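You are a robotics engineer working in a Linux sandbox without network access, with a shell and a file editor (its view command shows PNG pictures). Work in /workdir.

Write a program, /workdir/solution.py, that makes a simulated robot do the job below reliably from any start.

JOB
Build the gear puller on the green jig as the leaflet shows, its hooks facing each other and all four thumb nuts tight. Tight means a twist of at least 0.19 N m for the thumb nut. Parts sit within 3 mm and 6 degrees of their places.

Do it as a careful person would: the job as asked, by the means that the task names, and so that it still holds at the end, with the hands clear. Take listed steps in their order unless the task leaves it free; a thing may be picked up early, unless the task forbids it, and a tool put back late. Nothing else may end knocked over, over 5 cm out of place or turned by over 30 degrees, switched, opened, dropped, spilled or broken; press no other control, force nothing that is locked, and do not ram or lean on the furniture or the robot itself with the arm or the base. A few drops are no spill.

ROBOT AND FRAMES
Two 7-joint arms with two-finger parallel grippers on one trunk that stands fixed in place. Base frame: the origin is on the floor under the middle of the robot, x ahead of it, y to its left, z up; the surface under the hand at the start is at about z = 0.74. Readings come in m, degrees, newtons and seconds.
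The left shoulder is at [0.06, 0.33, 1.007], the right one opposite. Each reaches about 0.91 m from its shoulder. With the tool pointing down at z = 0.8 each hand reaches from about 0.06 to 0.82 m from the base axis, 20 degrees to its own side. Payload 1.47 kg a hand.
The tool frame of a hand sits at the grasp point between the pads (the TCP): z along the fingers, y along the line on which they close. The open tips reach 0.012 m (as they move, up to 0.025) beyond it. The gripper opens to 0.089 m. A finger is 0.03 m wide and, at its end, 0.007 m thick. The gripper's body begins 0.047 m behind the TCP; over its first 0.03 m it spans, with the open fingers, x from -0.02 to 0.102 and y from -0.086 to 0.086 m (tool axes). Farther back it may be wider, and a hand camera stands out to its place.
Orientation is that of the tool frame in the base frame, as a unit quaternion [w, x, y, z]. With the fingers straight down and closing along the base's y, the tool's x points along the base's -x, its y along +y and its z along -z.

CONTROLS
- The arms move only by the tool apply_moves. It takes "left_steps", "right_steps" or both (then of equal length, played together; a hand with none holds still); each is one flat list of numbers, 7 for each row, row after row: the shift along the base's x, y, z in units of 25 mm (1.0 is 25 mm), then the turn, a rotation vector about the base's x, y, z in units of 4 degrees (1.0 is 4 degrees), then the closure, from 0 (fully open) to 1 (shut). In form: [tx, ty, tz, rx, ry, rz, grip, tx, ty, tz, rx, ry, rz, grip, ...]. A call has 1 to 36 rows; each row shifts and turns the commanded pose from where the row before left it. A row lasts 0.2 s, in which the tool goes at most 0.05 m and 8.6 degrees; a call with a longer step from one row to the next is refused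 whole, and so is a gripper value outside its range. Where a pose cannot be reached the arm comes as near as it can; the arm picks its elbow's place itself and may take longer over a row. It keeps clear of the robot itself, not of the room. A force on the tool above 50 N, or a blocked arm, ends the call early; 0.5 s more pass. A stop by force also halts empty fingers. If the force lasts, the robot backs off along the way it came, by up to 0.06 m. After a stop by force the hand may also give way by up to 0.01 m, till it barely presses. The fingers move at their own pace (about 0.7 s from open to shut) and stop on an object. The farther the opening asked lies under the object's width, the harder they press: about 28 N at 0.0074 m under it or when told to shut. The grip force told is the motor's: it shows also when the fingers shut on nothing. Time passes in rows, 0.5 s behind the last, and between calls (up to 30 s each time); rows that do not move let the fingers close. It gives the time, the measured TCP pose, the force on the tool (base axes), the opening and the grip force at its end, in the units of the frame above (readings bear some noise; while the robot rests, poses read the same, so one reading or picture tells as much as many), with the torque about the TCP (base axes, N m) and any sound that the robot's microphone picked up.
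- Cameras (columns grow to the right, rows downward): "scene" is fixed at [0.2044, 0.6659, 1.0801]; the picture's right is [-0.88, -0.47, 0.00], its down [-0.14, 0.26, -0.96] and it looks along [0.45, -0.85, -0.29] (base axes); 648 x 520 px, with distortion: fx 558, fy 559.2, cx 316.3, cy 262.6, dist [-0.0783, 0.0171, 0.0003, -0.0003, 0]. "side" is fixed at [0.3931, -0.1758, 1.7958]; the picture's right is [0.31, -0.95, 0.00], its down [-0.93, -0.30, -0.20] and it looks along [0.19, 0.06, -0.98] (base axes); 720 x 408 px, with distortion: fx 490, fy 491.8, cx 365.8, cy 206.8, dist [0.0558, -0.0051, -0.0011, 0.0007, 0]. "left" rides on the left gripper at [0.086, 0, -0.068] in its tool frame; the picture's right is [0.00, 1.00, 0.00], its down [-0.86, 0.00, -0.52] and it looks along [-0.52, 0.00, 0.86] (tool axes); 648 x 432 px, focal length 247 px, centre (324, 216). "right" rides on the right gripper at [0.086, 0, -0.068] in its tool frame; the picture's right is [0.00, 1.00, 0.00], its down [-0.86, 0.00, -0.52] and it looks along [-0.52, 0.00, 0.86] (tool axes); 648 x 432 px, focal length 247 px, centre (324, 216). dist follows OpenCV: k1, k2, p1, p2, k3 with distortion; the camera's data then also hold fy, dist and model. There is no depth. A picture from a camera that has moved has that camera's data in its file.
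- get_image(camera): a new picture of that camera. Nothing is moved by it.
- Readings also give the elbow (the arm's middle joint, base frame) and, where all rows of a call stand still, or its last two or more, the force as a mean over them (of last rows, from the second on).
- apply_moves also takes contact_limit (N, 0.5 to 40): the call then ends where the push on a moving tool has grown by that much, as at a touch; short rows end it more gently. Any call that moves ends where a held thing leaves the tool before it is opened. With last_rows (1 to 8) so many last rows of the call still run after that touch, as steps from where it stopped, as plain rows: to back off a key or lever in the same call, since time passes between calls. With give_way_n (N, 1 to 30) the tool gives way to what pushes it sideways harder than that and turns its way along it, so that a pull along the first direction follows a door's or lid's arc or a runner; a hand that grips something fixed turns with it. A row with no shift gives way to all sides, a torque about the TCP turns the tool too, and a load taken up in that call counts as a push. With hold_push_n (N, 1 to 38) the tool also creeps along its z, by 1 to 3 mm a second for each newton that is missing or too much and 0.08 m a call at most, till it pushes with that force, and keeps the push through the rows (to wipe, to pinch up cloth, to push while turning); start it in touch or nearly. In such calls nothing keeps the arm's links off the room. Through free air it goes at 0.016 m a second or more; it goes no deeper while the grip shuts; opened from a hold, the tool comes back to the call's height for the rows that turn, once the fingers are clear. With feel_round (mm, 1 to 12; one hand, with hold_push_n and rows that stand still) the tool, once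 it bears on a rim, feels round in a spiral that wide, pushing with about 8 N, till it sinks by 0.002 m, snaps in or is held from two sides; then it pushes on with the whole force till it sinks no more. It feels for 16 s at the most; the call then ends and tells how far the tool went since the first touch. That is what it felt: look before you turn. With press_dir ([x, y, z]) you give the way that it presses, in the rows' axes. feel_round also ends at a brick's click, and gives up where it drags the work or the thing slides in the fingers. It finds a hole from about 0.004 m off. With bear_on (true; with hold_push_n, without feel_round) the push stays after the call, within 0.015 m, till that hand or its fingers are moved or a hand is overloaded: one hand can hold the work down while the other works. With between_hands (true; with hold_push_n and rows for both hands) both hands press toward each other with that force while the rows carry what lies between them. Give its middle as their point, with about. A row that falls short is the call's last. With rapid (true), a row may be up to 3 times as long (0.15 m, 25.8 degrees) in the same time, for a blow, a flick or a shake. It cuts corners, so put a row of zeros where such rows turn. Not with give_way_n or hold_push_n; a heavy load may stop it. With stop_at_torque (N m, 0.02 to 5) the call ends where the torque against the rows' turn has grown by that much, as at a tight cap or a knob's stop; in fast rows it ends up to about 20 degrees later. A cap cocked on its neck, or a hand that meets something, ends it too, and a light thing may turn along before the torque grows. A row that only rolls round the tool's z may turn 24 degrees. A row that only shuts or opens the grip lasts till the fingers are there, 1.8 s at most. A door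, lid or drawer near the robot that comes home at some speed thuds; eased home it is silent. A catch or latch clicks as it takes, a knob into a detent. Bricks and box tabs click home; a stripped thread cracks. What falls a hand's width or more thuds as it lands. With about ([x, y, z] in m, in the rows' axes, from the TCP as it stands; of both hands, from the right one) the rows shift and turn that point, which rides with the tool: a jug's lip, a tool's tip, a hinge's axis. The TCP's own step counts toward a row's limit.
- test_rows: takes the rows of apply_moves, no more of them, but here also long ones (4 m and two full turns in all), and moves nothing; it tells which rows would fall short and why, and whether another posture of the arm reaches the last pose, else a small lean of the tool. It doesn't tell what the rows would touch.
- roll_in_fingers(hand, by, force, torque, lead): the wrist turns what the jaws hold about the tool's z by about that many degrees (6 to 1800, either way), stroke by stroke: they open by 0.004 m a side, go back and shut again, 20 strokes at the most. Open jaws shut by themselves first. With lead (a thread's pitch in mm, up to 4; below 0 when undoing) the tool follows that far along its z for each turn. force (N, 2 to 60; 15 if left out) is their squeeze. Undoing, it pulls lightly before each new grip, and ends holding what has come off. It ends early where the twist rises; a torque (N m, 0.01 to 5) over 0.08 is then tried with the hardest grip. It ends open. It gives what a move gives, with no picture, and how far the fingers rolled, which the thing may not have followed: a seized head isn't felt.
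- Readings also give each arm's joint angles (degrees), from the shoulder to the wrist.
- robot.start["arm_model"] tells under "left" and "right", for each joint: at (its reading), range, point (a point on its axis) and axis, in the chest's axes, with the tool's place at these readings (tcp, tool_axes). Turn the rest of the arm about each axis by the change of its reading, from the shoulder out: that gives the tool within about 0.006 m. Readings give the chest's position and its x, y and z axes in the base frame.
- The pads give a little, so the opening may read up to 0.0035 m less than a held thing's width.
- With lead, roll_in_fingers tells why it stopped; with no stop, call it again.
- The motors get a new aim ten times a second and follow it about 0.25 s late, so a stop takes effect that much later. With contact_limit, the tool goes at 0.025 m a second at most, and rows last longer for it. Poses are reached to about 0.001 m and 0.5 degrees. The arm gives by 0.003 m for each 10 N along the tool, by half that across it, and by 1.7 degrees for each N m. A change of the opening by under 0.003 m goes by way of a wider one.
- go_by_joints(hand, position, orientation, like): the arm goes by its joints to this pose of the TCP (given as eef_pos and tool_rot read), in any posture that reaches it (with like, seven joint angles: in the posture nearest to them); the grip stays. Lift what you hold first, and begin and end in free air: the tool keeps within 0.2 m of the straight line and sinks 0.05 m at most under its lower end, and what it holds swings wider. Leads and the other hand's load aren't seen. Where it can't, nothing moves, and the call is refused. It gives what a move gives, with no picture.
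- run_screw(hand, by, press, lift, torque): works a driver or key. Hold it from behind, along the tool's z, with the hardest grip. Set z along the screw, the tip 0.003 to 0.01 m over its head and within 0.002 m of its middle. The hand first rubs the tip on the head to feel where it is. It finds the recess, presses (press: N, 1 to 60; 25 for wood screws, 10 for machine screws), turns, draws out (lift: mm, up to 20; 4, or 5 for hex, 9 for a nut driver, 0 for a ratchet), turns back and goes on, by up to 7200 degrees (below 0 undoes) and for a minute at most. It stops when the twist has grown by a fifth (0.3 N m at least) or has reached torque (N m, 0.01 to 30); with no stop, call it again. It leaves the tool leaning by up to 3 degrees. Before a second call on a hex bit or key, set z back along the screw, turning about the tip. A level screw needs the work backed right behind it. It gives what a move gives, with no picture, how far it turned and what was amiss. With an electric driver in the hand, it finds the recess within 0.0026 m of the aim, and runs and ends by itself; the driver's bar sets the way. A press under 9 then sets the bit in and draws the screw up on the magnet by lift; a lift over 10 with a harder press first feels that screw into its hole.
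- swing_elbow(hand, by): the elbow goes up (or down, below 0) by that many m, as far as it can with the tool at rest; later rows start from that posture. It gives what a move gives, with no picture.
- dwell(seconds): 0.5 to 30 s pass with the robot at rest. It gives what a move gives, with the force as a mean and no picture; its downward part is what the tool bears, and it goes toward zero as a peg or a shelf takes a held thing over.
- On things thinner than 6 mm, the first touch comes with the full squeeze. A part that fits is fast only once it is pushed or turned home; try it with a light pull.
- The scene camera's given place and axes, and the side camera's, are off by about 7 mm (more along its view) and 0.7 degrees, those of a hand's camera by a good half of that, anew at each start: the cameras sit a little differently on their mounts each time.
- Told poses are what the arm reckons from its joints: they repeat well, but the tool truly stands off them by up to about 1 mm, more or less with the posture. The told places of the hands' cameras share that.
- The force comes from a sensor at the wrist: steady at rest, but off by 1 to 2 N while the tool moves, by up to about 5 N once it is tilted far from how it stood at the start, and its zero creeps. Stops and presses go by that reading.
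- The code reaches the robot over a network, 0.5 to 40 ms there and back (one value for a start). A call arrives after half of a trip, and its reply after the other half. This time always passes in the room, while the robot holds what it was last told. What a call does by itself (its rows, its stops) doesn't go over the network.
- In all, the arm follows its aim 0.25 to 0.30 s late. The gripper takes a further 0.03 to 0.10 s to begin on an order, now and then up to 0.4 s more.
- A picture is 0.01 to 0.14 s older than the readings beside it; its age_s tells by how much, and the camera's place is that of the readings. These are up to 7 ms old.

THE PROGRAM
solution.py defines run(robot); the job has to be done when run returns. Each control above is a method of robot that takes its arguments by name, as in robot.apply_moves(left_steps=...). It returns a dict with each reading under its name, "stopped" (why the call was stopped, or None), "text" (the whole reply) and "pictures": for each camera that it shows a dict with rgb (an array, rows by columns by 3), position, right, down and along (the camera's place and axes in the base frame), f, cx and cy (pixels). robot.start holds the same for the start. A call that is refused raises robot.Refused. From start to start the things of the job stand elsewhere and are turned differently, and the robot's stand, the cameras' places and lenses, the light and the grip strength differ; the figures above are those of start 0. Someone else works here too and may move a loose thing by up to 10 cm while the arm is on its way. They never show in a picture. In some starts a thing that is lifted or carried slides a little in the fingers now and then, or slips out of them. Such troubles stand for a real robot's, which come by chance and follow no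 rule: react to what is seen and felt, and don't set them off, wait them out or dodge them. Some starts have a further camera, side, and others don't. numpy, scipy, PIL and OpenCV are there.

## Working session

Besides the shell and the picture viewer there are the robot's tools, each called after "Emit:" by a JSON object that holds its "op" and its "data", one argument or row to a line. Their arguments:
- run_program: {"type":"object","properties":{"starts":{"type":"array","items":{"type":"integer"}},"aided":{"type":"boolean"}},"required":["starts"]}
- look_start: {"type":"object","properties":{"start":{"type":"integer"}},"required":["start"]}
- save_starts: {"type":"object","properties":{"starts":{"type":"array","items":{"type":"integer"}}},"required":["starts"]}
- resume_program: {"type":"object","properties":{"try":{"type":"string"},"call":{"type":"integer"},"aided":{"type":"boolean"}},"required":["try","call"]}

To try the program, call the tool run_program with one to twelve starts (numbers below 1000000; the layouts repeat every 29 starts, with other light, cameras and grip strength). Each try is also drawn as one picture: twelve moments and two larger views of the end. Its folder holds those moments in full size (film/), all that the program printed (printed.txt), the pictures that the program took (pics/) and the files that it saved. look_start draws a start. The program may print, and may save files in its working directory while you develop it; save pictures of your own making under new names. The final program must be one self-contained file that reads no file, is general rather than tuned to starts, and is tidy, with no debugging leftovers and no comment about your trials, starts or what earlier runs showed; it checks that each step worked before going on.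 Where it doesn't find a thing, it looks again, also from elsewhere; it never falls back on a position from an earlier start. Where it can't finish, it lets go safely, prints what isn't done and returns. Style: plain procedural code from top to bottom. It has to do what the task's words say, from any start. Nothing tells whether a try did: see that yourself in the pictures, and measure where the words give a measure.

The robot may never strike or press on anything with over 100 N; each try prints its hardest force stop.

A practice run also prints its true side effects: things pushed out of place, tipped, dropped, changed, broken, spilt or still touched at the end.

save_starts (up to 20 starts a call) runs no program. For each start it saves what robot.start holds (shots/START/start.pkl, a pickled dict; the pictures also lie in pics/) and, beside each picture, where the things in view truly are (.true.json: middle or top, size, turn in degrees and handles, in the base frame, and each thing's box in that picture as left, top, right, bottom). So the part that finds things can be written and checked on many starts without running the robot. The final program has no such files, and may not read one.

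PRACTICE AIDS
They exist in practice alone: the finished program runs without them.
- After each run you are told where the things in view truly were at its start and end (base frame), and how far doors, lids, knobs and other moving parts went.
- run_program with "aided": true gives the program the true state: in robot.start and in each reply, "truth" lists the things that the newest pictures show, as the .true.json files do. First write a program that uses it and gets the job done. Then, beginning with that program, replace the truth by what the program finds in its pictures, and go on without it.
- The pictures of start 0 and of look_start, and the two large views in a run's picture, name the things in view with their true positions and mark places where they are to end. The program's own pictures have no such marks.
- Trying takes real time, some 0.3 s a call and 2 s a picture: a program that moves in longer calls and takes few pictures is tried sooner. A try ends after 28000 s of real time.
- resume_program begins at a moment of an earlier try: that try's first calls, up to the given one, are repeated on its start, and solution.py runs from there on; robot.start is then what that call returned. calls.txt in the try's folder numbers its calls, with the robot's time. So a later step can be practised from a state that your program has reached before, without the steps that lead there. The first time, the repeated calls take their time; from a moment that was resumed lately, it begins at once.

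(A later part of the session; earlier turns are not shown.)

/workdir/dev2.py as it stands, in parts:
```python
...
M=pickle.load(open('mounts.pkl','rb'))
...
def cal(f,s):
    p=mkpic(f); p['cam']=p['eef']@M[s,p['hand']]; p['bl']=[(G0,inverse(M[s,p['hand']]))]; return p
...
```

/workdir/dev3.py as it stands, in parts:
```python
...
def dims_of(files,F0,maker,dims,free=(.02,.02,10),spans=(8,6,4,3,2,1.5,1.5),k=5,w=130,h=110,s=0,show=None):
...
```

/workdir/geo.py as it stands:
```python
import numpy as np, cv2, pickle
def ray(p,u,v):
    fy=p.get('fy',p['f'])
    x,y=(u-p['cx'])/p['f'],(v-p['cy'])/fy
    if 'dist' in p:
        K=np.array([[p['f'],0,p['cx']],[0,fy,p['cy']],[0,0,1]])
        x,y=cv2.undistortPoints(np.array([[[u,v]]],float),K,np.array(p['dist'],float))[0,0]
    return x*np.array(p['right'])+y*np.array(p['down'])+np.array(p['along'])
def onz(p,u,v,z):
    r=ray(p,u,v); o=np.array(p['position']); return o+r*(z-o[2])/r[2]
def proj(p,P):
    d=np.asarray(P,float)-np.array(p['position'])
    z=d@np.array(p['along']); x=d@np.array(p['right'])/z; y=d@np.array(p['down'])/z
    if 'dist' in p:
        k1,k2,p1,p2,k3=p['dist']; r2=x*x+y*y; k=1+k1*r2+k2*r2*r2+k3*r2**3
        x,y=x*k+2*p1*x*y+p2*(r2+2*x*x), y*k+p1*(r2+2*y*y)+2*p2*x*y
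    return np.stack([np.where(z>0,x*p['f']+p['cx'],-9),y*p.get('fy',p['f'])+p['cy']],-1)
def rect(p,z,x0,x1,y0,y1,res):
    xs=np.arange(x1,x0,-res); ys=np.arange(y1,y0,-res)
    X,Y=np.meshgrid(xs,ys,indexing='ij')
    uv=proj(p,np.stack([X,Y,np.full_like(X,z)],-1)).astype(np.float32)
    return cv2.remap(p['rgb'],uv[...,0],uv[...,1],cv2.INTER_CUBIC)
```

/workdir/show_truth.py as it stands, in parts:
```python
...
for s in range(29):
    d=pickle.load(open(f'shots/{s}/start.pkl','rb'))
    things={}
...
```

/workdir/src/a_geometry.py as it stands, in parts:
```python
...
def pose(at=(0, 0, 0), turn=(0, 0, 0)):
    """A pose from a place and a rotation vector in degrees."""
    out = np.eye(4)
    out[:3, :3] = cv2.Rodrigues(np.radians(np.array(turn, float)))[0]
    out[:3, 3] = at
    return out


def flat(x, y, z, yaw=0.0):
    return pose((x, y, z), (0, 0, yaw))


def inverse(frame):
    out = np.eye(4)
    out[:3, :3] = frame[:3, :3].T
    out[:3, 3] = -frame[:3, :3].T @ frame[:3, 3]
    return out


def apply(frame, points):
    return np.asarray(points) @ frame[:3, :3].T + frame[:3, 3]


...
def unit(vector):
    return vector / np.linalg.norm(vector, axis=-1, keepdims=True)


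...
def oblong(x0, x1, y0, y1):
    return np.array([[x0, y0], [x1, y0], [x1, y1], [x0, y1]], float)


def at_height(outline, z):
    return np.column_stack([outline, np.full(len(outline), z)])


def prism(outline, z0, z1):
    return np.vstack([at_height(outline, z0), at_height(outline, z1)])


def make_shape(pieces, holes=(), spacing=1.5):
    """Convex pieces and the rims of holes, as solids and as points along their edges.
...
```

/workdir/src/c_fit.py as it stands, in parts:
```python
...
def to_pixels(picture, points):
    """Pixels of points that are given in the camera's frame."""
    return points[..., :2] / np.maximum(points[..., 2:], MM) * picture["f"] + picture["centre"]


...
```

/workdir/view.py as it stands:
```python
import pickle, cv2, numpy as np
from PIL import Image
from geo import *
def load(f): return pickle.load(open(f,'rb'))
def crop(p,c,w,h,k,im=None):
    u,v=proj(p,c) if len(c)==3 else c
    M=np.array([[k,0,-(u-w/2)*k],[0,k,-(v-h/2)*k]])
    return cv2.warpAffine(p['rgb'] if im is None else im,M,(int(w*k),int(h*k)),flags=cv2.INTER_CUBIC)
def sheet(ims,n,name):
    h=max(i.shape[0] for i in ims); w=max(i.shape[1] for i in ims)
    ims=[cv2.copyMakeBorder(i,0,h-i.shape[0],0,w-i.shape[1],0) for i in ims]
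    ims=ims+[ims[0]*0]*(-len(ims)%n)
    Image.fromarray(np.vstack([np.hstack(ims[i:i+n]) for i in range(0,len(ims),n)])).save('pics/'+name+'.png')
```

View /workdir/pics/m.png

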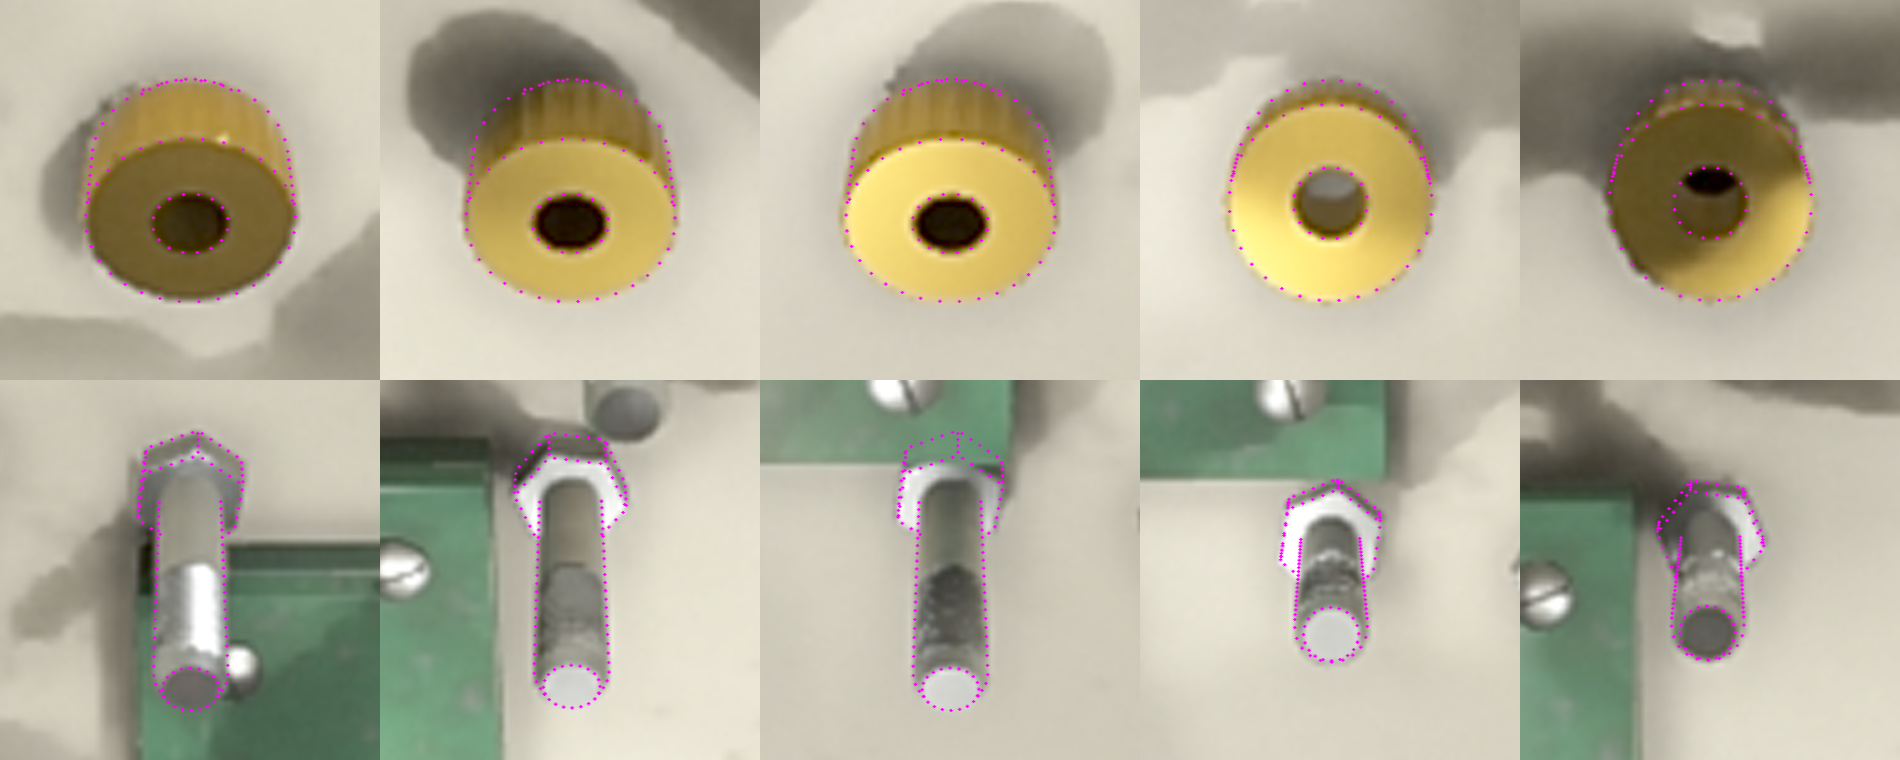

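```bash
cd /workdir; cat > /tmp/v.py <<'E'
exec(open('dev3.py').read())
R='runs/004_start0/%s.pkl'
for n in ['leg0','leg3']:
    print([t for t in load(R%n)['truth'] if t['name']=='puller leg'])
a,_=dims_of([R%('strap%d'%i) for i in range(5)],flat(.597,.132,.7556,-73),strap_shape,dict(h=27.5,r=10,hr=4.6,T=4),w=160,h=160,k=3)
F=flat(.75,-.387,.7406,-69+90)@flat(.0435,-.0045,0,0)
b,_=dims_of([R%('leg%d'%i) for i in range(5)],F,leg_shape,dict(r=9.5,hr=4.8,xs=-85,w1=5.5,w2=5.5,tx=-92,ty=18,t2x=-94,t2y=17.7,bx=-96,by=-2.5,cx=-91,cy=-5.8,T=16),w=200,h=200,k=2.4)
c,_=dims_of([R%('yoke%d'%i) for i in range(3)],flat(.841,.155,.7406,165+90),yoke_shape,dict(r=10,hr=4.65,wm=13.5,ym=10,rs=5,x0=-67,x1=-59,x2=53,x3=67,q=6.2,T=16,h=32),w=240,h=240,k=2)
sheet(a[:4]+b[:4]+b[4:]+c,4,'m')
E
python3 /tmp/v.py
```

```text
Traceback (most recent call last):
  File "/tmp/v.py", line 4, in <module>
    print([t for t in load(R%n)['truth'] if t['name']=='puller leg'])
                      ~~~~~~~~~^^^^^^^^^
TypeError: 'NoneType' object is not iterable
```

View /workdir/pics/m.png

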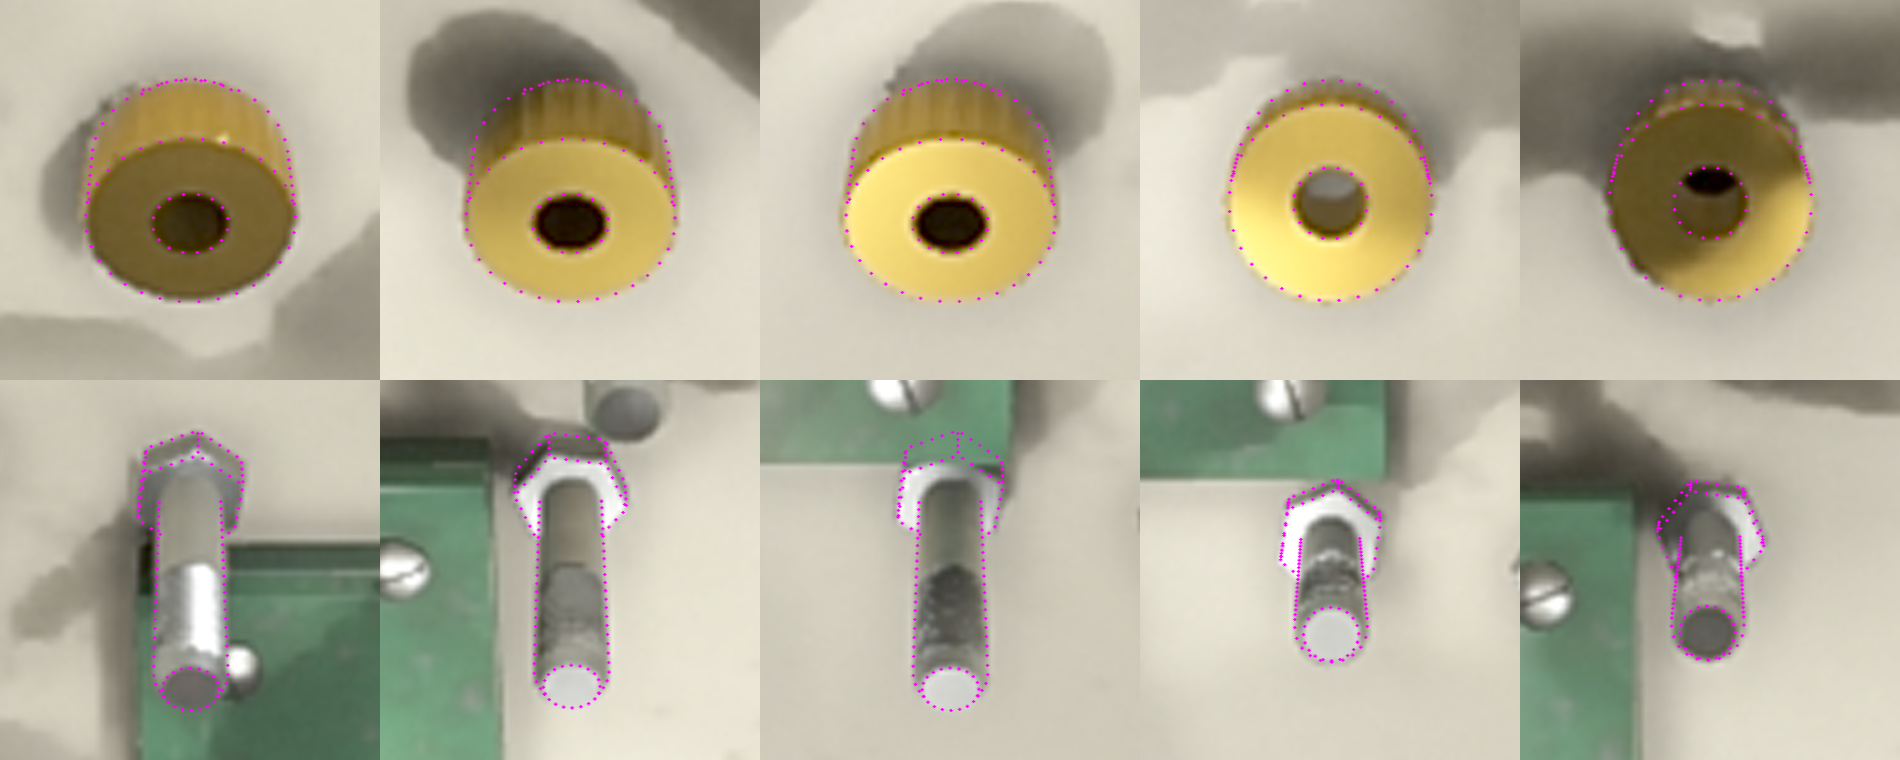

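```bash
cd /workdir; sed -i '3,4d' /tmp/v.py; python3 /tmp/v.py && echo OK
```

```text
{'h': 28.21, 'r': 10.15, 'hr': 5.23, 'T': 0.82} [0.36 0.59 0.6  0.71 0.73] [ 0.76 -0.17  0.08]
[[0.5, 1.4, 0.1], [-1.0, -0.2, 0.3], [0.3, -1.4, 0.7], [0.3, -0.6, 0.1], [-0.0, 0.8, -0.1]]
{'r': 9.02, 'hr': 5.32, 'xs': -85.17, 'w1': 5.35, 'w2': 5.16, 'tx': -92.18, 'ty': 19.39, 't2x': -94.59, 't2y': 19.06, 'bx': -96.62, 'by': -1.73, 'cx': -91.62, 'cy': -5.48, 'T': 15.21} [0.14 0.64 0.52 0.52 0.52] [ 0.4  -0.32  0.53]
[[0.7, -2.4, -0.8], [0.0, 1.2, 0.1], [-0.0, 0.5, 0.2], [-0.3, -0.1, 0.1], [-0.4, 0.8, -0.1]]
{'r': 9.72, 'hr': 5.2, 'wm': 13.05, 'ym': 9.43, 'rs': 5.33, 'x0': -68.42, 'x1': -58.21, 'x2': 52.21, 'x3': 65.66, 'q': 6.81, 'T': 14.9, 'h': 32.21} [0.59 0.6  0.58] [1.73 0.82 0.28]
[[-0.1, -0.0, 0.0], [0.1, 0.2, -0.2], [0.0, -0.2, 0.2]]
OK
```

View /workdir/pics/m.png

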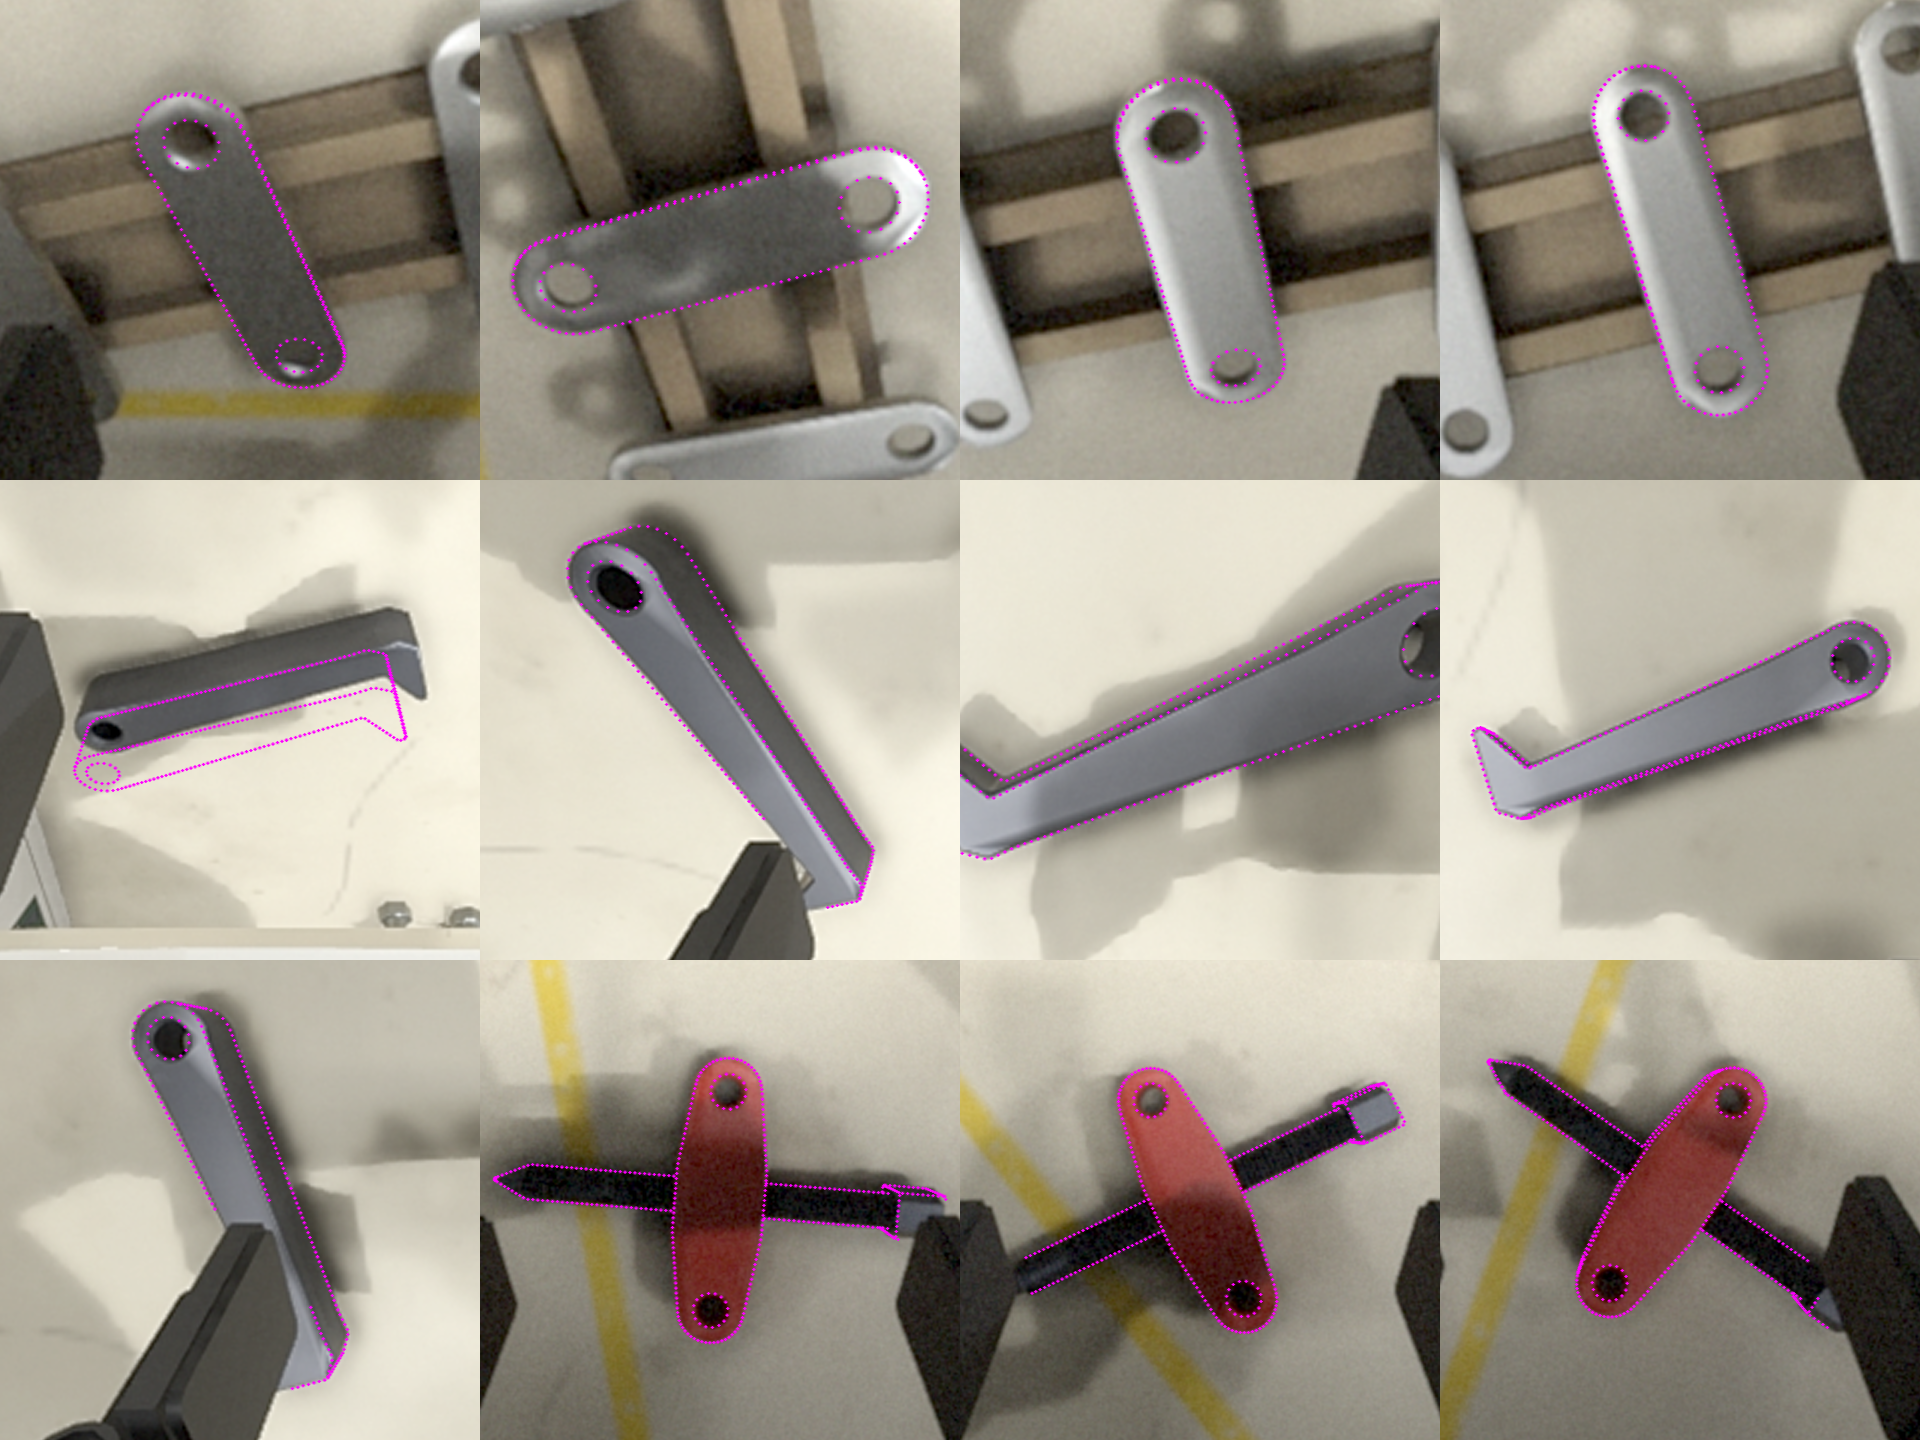

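```bash
cd /workdir; cat > layouts.py <<'E'
import pickle, json, glob, numpy as np
def things(s):
    T={}
    for f in glob.glob(f'shots/{s}/pics/*.true.json'):
        for t in json.load(open(f))['things']: T[(t['name'],tuple(t['centre']))]=t
    return list(T.values())
E
cat > /tmp/v.py <<'E'
from layouts import *
from geo import *
from view import sheet
import cv2
SH=np.array([[.06,.33],[.06,-.33]])
ims=[]; J={}
for s in range(29):
    d=pickle.load(open(f'shots/{s}/start.pkl','rb')); P=d['pictures']
    p=P.get('side',P['scene'])
    im=rect(p,.752,.3,.9,-.4,.4,.002).astype(np.float32)
    g=((im[...,1]>1.3*im[...,0]+3)&(im[...,1]>1.05*im[...,2])).astype(np.float32)
    B=cv2.blur(g,(84,86)); k=np.unravel_index(B.argmax(),B.shape); j=np.array([.9-k[0]*.002,.4-k[1]*.002]); J[s]=j
    far=max(np.linalg.norm(SH-(j+[.0645,y]),axis=1).min() for y in (.032,-.032))
    out='%2d jig %.3f %.3f (%.2f) far %.3f |'%(s,*j,B.max(),far)
    T=things(s)
    out+=' n=%d'%sum(t['name'] in('link strap','puller bolt','puller leg','red puller yoke','thumb nut') for t in T)
    for t in T:
        if t['name'] in('link strap','puller leg','red puller yoke','thumb nut','puller bolt'):
            v=np.array(t['centre'][:2])-SH; i=np.linalg.norm(v,axis=1).argmin(); r=np.linalg.norm(v[i])
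            if r>.71: out+=' %s %.3f/%d'%(t['name'].split()[-1][:4],r,(t['yaw']-np.degrees(np.arctan2(v[i,1],v[i,0]))+90)%180-90) if t['name'][-2:] not in('ut','lt') else ' %s %.3f'%(t['name'].split()[-1],r)
    print(out)
    if 'side' in P: ims.append(cv2.putText(rect(P['side'],.74,.25,1.1,-.7,.7,.003),str(s),(5,20),0,.7,(255,0,0),2))
print(len(ims)); sheet(ims[:20],4,'m')
E
python3 /tmp/v.py
```

```text
 0 jig 0.580 -0.162 (0.88) far 0.618 | n=15 yoke 0.800/-2
 1 jig 0.566 0.004 (0.89) far 0.646 | n=15 bolt 0.807 stra 0.725/85 leg 0.759/-32 nut 0.747
 2 jig 0.572 -0.076 (0.90) far 0.644 | n=15 bolt 0.824 yoke 0.723/65 nut 0.738
 3 jig 0.720 -0.066 (0.27) far 0.783 | n=15 bolt 0.833 yoke 0.773/11
 4 jig 0.606 -0.068 (0.71) far 0.678 | n=15 bolt 0.716 nut 0.776 nut 0.762
 5 jig 0.572 -0.016 (0.90) far 0.656 | n=15 bolt 0.752 yoke 0.740/50 nut 0.747
 6 jig 0.630 -0.126 (0.87) far 0.677 | n=15 stra 0.747/-78 leg 0.750/-17 nut 0.755 nut 0.761
 7 jig 0.630 0.038 (0.91) far 0.712 | n=15 bolt 0.724 bolt 0.723 nut 0.805 nut 0.793
 8 jig 0.578 -0.072 (0.86) far 0.651 | n=15 stra 0.751/-76 leg 0.711/-84
 9 jig 0.572 -0.078 (0.92) far 0.643 | n=15 bolt 0.733 stra 0.711/-81 nut 0.754
10 jig 0.574 -0.072 (0.84) far 0.647 | n=15 bolt 0.749
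11 jig 0.578 -0.020 (0.91) far 0.664 | n=15 bolt 0.785 nut 0.713
12 jig 0.580 -0.022 (0.86) far 0.666 | n=15 nut 0.742
13 jig 0.570 -0.166 (0.40) far 0.607 | n=15 bolt 0.725 stra 0.733/-72
14 jig 0.624 0.026 (0.84) far 0.707 | n=15 bolt 0.805 bolt 0.771 stra 0.734/-85 leg 0.721/-75
15 jig 0.578 0.042 (0.83) far 0.665 | n=15 bolt 0.732 leg 0.738/-82 nut 0.771
16 jig 0.566 0.082 (0.87) far 0.636 | n=15 leg 0.712/-77 nut 0.722
17 jig 0.640 -0.016 (0.84) far 0.717 | n=15 bolt 0.737 bolt 0.746 stra 0.719/-83 leg 0.764/75
18 jig 0.574 -0.120 (0.91) far 0.627 | n=15 bolt 0.791 bolt 0.757 yoke 0.719/-41 nut 0.721
19 jig 0.576 -0.008 (0.74) far 0.656 | n=15 leg 0.775/-54
20 jig 0.578 0.032 (0.88) far 0.669 | n=15 nut 0.717
21 jig 0.582 -0.014 (0.87) far 0.664 | n=15 bolt 0.752 stra 0.729/-84 yoke 0.738/-56 leg 0.738/-3
22 jig 0.568 -0.064 (0.84) far 0.645 | n=15
23 jig 0.582 0.096 (0.85) far 0.644 | n=15 bolt 0.820 bolt 0.713
24 jig 0.570 -0.062 (0.92) far 0.648 | n=15 leg 0.713/-30 nut 0.750
25 jig 0.660 -0.050 (0.84) far 0.734 | n=15 bolt 0.774 stra 0.744/-76 yoke 0.777/-60 nut 0.769
26 jig 0.574 -0.118 (0.91) far 0.628 | n=15 bolt 0.774 nut 0.753
27 jig 0.574 0.038 (0.84) far 0.663 | n=15 bolt 0.730 bolt 0.780
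28 jig 0.578 -0.068 (0.84) far 0.652 | n=15 bolt 0.767 bolt 0.719 nut 0.761
29
```

View /workdir/pics/m.png

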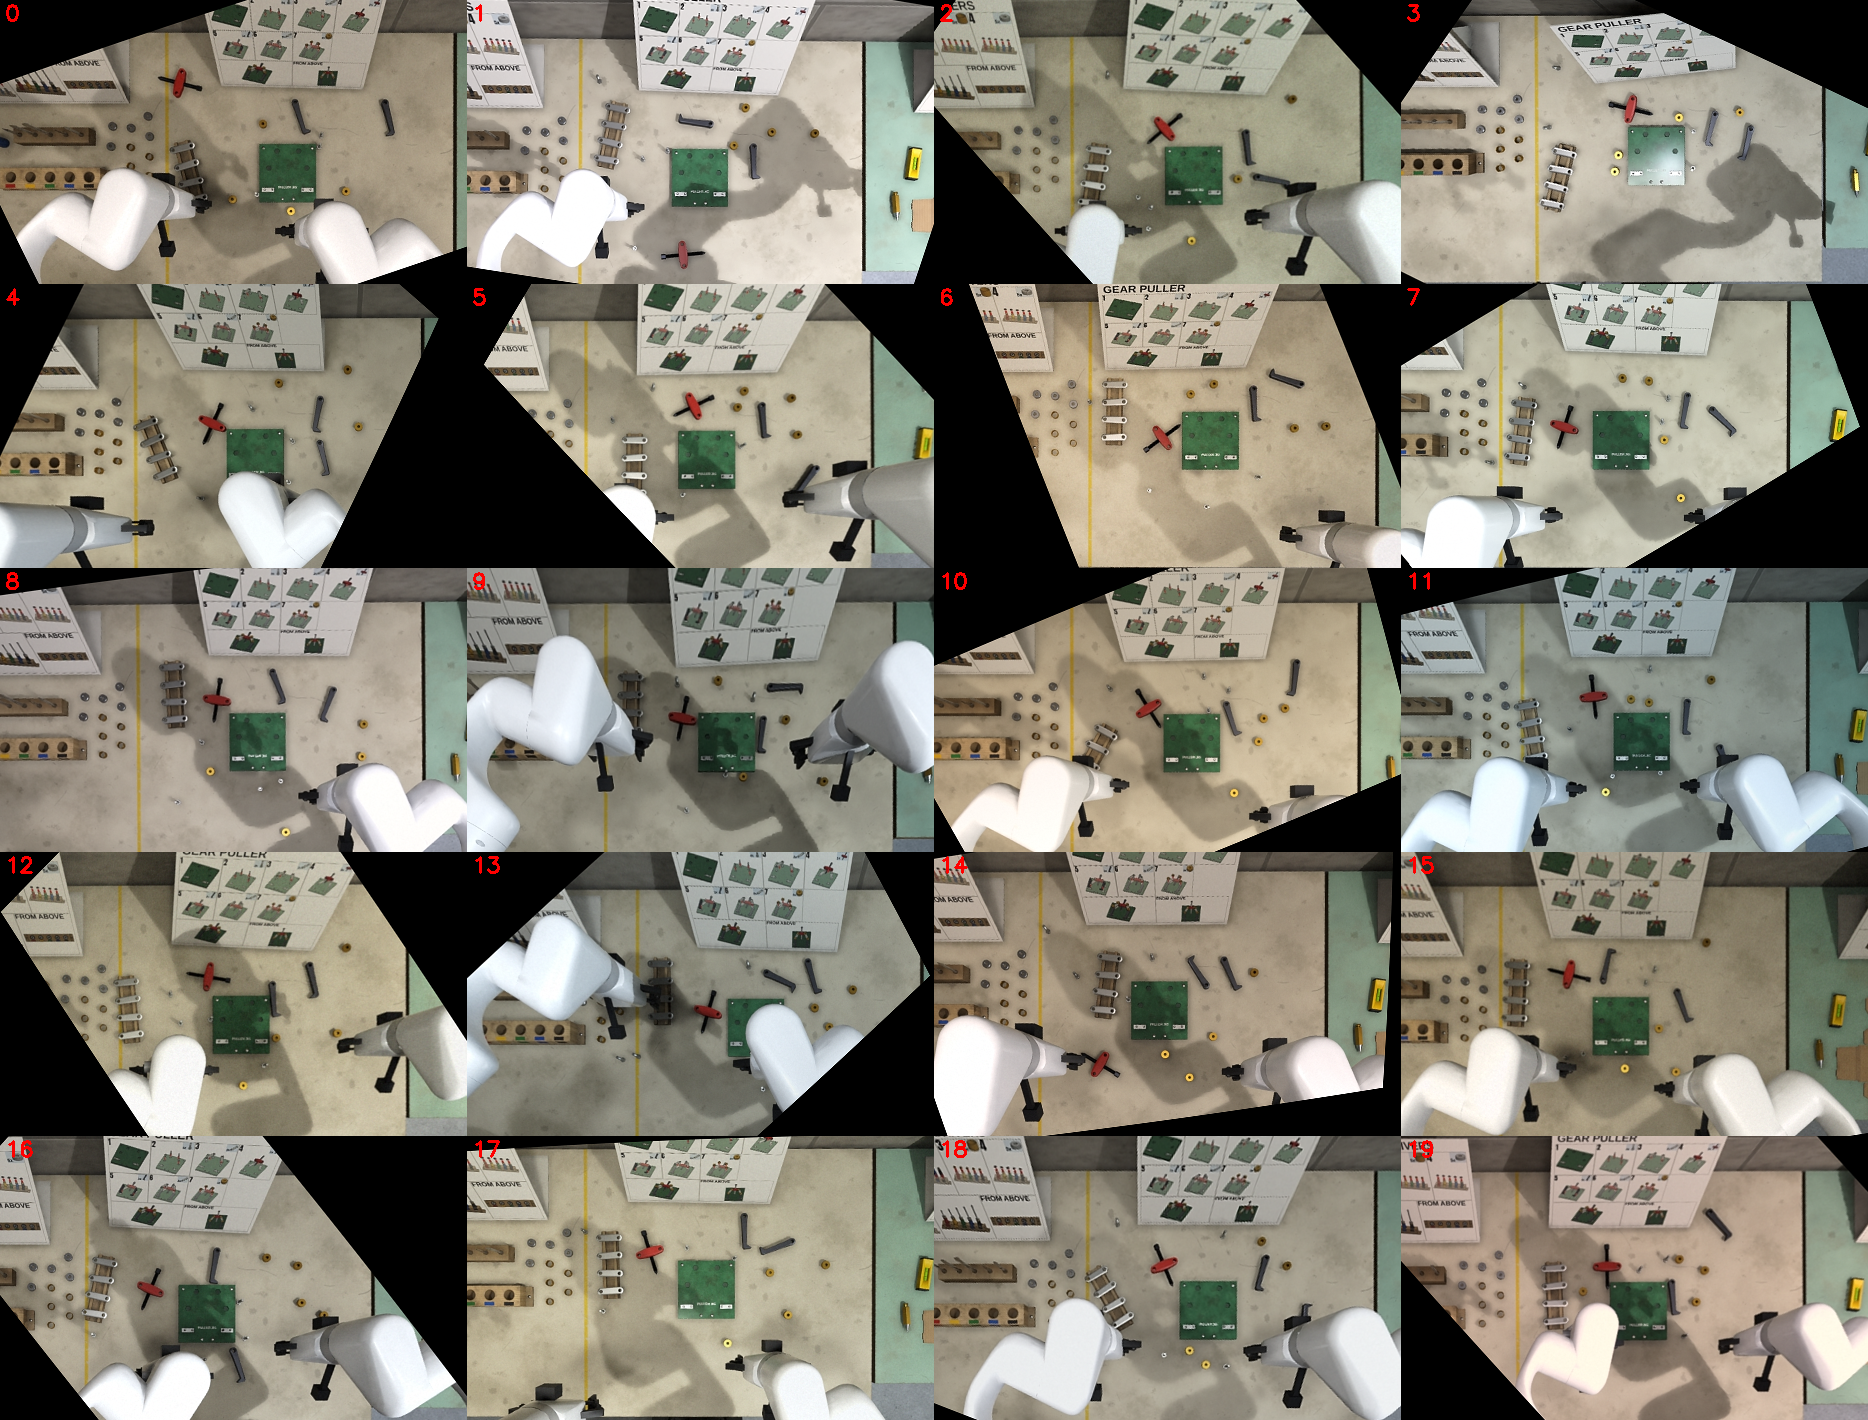

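```bash
cd /workdir; ls runs/005_start0/pics | head; cat runs/005_start0/calls.txt | head -12 | cut -c1-200; df -h . | tail -1; free -g | head -2; cat > /tmp/v.py <<'E'
exec(open('dev3.py').read())
d=pickle.load(open('shots/0/start.pkl','rb'))
print([j['range'] for j in d['arm_model']['right']['joints']] if 'joints' in d['arm_model']['right'] else d['arm_model']['right'])
ims=[load('runs/005_start%d/sv_%s.pkl'%(s,n))['rgb'] for s,n in [(0,'right2'),(0,'right3'),(0,'left3'),(3,'left2'),(3,'left3'),(3,'right4')]]
sheet(ims,3,'m')
E
python3 /tmp/v.py
```

```text
000_left.json
000_left.png
000_right.json
000_right.png
000_scene.json
000_scene.png
000_side.json
000_side.png
005_right.json
005_right.png
1 3.6 s go_by_joints
2 7.0 s go_by_joints
3 8.7 s go_by_joints
4 8.7 s get_image
5 10.2 s apply_moves
6 10.2 s get_image
7 11.5 s apply_moves
8 11.5 s get_image
9 13.9 s apply_moves
10 13.9 s get_image
11 16.1 s apply_moves
12 16.1 s get_image
/dev/vda        252G  1.9G   80G   3% /
               total        used        free      shared  buff/cache   available
Mem:               3           0           3           0           0           3
{'at': [77.09, -37.79, -43.5, 121.42, -24.98, 88.14, -138.94], 'range': [[-175.0, 175.0], [-116.0, 118.0], [-175.0, 175.0], [-3.0, 181.0], [-175.0, 175.0], [-95.0, 178.0], [-175.0, 175.0]], 'point': [[0.06, -0.33, 0.0], [0.06, -0.33, 0.0], [0.0199, -0.505, 0.2316], [0.0618, -0.4837, 0.2549], [0.3431, -0.2819, 0.3139], [0.3431, -0.2819, 0.3139], [0.4004, -0.232, 0.2169]], 'axis': [[0.0, 0.0, 1.0], [-0.9747, 0.2235, 0.0], [-0.1369, -0.5972, 0.7903], [-0.5854, 0.6924, 0.4218], [0.7533, 0.6568, -0.0327], [-0.6572, 0.7537, -0.0003], [-0.0001, -0.0004, -1.0]], 'slides': [False, False, False, False, False, False, False], 'tcp': [0.4003, -0.2321,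 0.0671], 'tool_axes': [[-1.0, -0.0005, 0.0001], [-0.0005, 1.0, -0.0004], [-0.0001, -0.0004, -1.0]]}
```

View /workdir/pics/m.png

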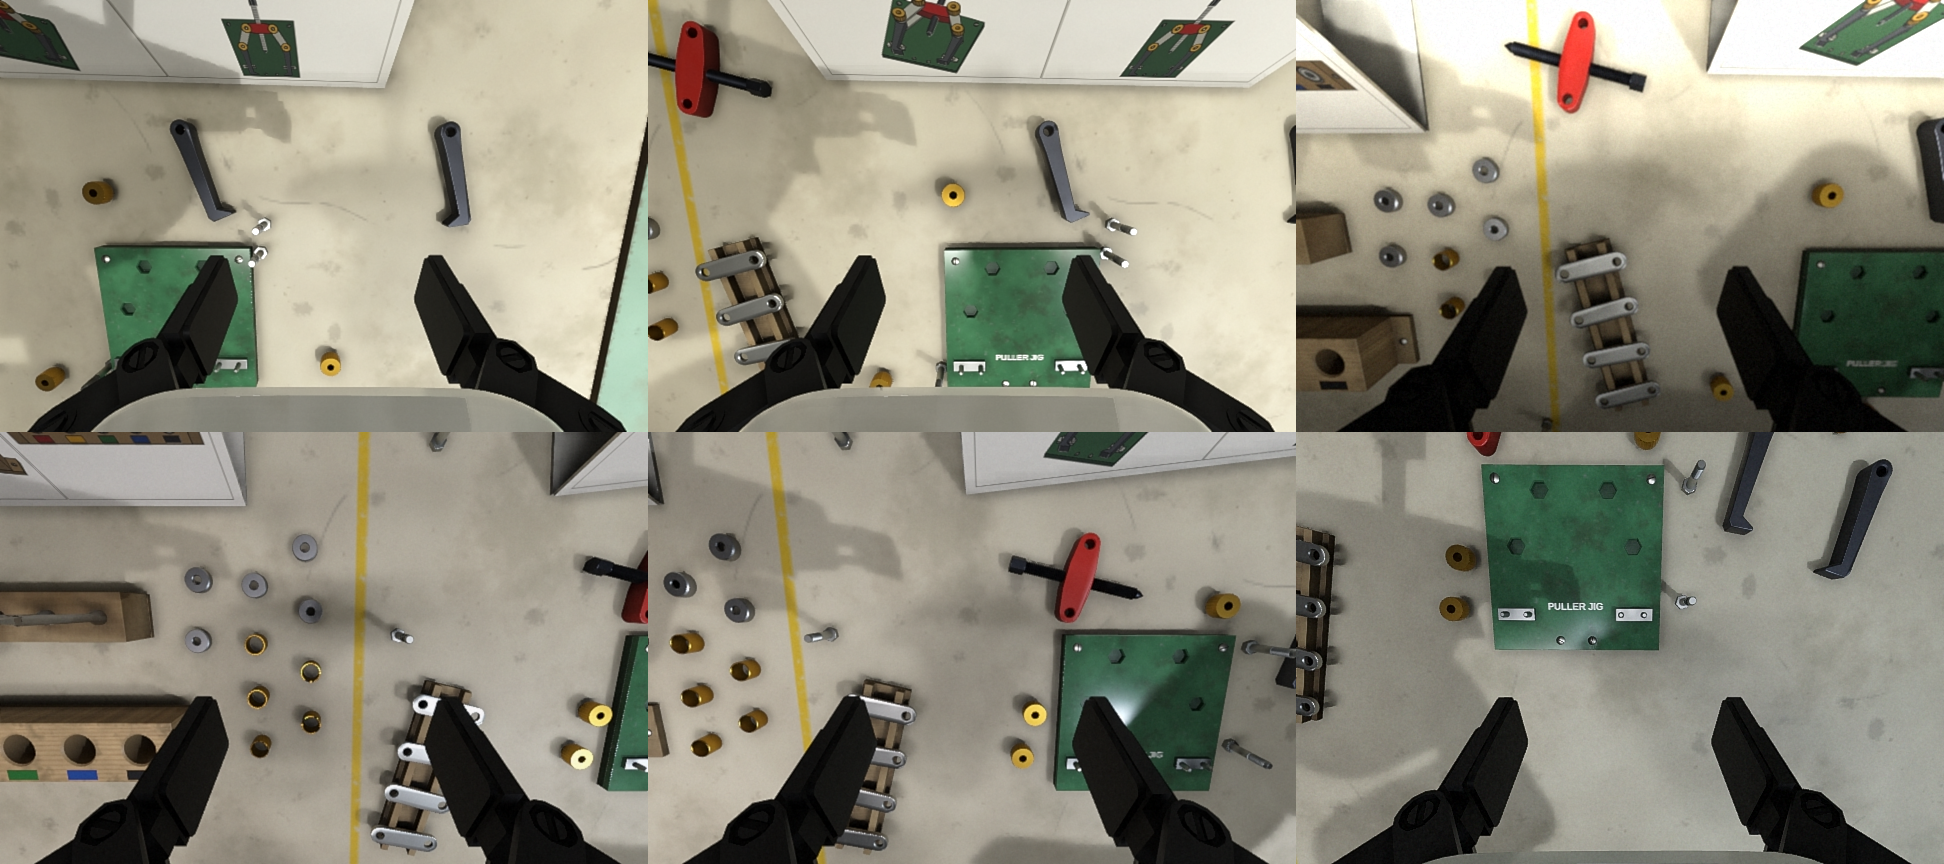

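```bash
cd /workdir; cat > src/b_shapes.py <<'E'


# ---------------------------------------------------------------- the parts, the jig and the gripper

TABLE = 0.74
JIG_TOP = 0.752
FAR_POCKET, NEAR_POCKET = np.array([64.5, 32.0]), np.array([15.0, 56.0])
BOLT_HEAD, BOLT_LENGTH, STRAP_THICK, LEG_THICK, NUT_HEIGHT = 5.3, 39.3, 4.0, 16.0, 15.0
RAIL = 15.0
THREAD_PITCH = 1.25


def bevelled(outline, height, bevel):
    """A plate whose top and bottom edges are broken."""
    out = unit(np.roll(outline, -1, axis=0) - np.roll(outline, 1, axis=0))[:, ::-1] * [1, -1]
    return np.vstack([prism(outline, bevel, height - bevel), prism(outline - 0.5 * bevel * out, 0, height)])


def across_x(radius, x, z):
    return np.column_stack([np.full(16, x), arc(radius, count=16) + [0, z]])


def leg_shape(hook):
    """A leg with its eye at the origin, its shank along -x and its hook towards hook * y."""
    shank = np.vstack([arc(9.3, count=17, start=-100, span=200), [[-12, 8.1], [-85, 5.3], [-85, -5.3], [-12, -8.1]]])
    foot = np.array([[-85, 5.3], [-92.2, 19.3], [-94.6, 19.0], [-96.6, -1.8], [-91.6, -5.4], [-85, -5.3]])
    return make_shape([prism(outline * [1, hook], 0.4, 15.5) for outline in (shank, foot)], [(arc(5.1, count=16), 16, 1)])


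def jig_shape():
    pieces, holes = [prism(oblong(-86, 86, -84, 84), -12, 0)], []
    for side in (1, -1):
        pieces.append(prism(oblong(-56, -44, side * 40, side * 76), 0, 4))
        for y in (45.7, 70.3):
            pieces.append(np.vstack([at_height(arc(3, -50, side * y, 12), 4), at_height(arc(2, -50, side * y, 12), 14)]))
        for x, y in (FAR_POCKET, NEAR_POCKET):
            holes.append((arc(8.78, x, side * y, 6, 30), 0, 1))
    return make_shape(pieces, holes, 2.0)


STRAP_OUTLINE = np.vstack([arc(10, 27.5, 0, 13, -90, 180), arc(10, -27.5, 0, 13, 90, 180)])
YOKE_OUTLINE = np.vstack([arc(9.8, 0, 32, 13, 5, 170), [[-13, 9.5], [-13, -9.5]],
                          arc(9.8, 0, -32, 13, 185, 170), [[13, -9.5], [13, 9.5]]])
SHAPES = {
    "bolt": make_shape([prism(arc(7.3, count=6), 0, BOLT_HEAD),
                        np.vstack([prism(arc(3.95, count=20), BOLT_HEAD, 37.3), at_height(arc(2.95, count=20), BOLT_LENGTH)])]),
    "nut": make_shape([prism(arc(11.5, count=32), 3.9, NUT_HEIGHT), prism(arc(8.6), 0, 3.9)],
                      [(arc(4.2, count=16), NUT_HEIGHT, 1)]),
    "strap": make_shape([prism(STRAP_OUTLINE, 0.5, 3.5)], [(arc(4.9, x, 0, 16), 3.5, 1) for x in (27.5, -27.5)]),
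    "yoke": make_shape([prism(YOKE_OUTLINE, 0.4, 15.5),
                        np.vstack([across_x(0.5, -68, 8), across_x(5.2, -58, 8), across_x(5.2, 52.2, 8)]),
                        prism(oblong(52.2, 65.7, -6.6, 6.6), 1.4, 14.6)],
                       [(arc(5.1, 0, y, 16), 16, 1) for y in (32, -32)]),
    "left leg": leg_shape(-1),
    "right leg": leg_shape(1),
    "jig": jig_shape(),
}

MOUNT = pose((0.0862, 0, -0.0676))
MOUNT[:3, :3] = np.transpose([[0, 1, 0], [-0.85587, 0, -0.5172], [-0.5172, 0, 0.85587]])
WIDE_OPEN = 0.0889


def tip_reach(opening):
    """How far the fingertips reach beyond the TCP at this opening."""
    return np.sqrt(0.055 ** 2 - (opening / 2 - 0.009) ** 2) - 0.030


def finger_pieces(opening):
    """The fingers, their links and the palm as convex pieces, in mm in the tool's frame."""
    pad, tip = opening / 2 / MM, tip_reach(opening) / MM
    pieces = [prism(oblong(-38, 38, -60, 60), -140, -58)]
    for side in (1, -1):
        pieces.append(prism(oblong(-15.5, 15.5, side * pad, side * (pad + 7)), tip - 38, tip))
        pieces.append(prism(oblong(-8, 8, side * (pad + 1), side * (pad + 14.5)), tip - 42, tip - 16))
        pieces.append(np.vstack([at_height(oblong(-16, 16, side * (pad + 1), side * (pad + 22)), tip - 40),
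                                 at_height(oblong(-16, 16, side * (pad + 3), side * (pad + 38)), tip - 58),
                                 at_height(oblong(-20, 20, side * 10, side * 58), -75)]))
    return pieces
E
cat > /tmp/v.py <<'E'
exec(open('dev3.py').read()); exec(open('src/b_shapes.py').read())
ims=[]
for g in (0,40,70,90):
    p=cal('runs/004_start0/fing%d.pkl'%g,0); m=M[0,p['hand']]
    im=cv2.resize((255*(p['rgb']/255.)**.45).astype(np.uint8),None,fx=2,fy=2,interpolation=cv2.INTER_CUBIC)
    for P in finger_pieces(p['opening']):
        q=to_pixels(p,apply(inverse(m),P*MM))*2+.5
        cv2.polylines(im,[cv2.convexHull(np.clip(q,-5000,5000).astype(np.int32))],True,(255,0,255),1)
    ims.append(im[400:,200:1100])
sheet(ims,2,'m')
E
python3 /tmp/v.py
```

```text
(no output)
```

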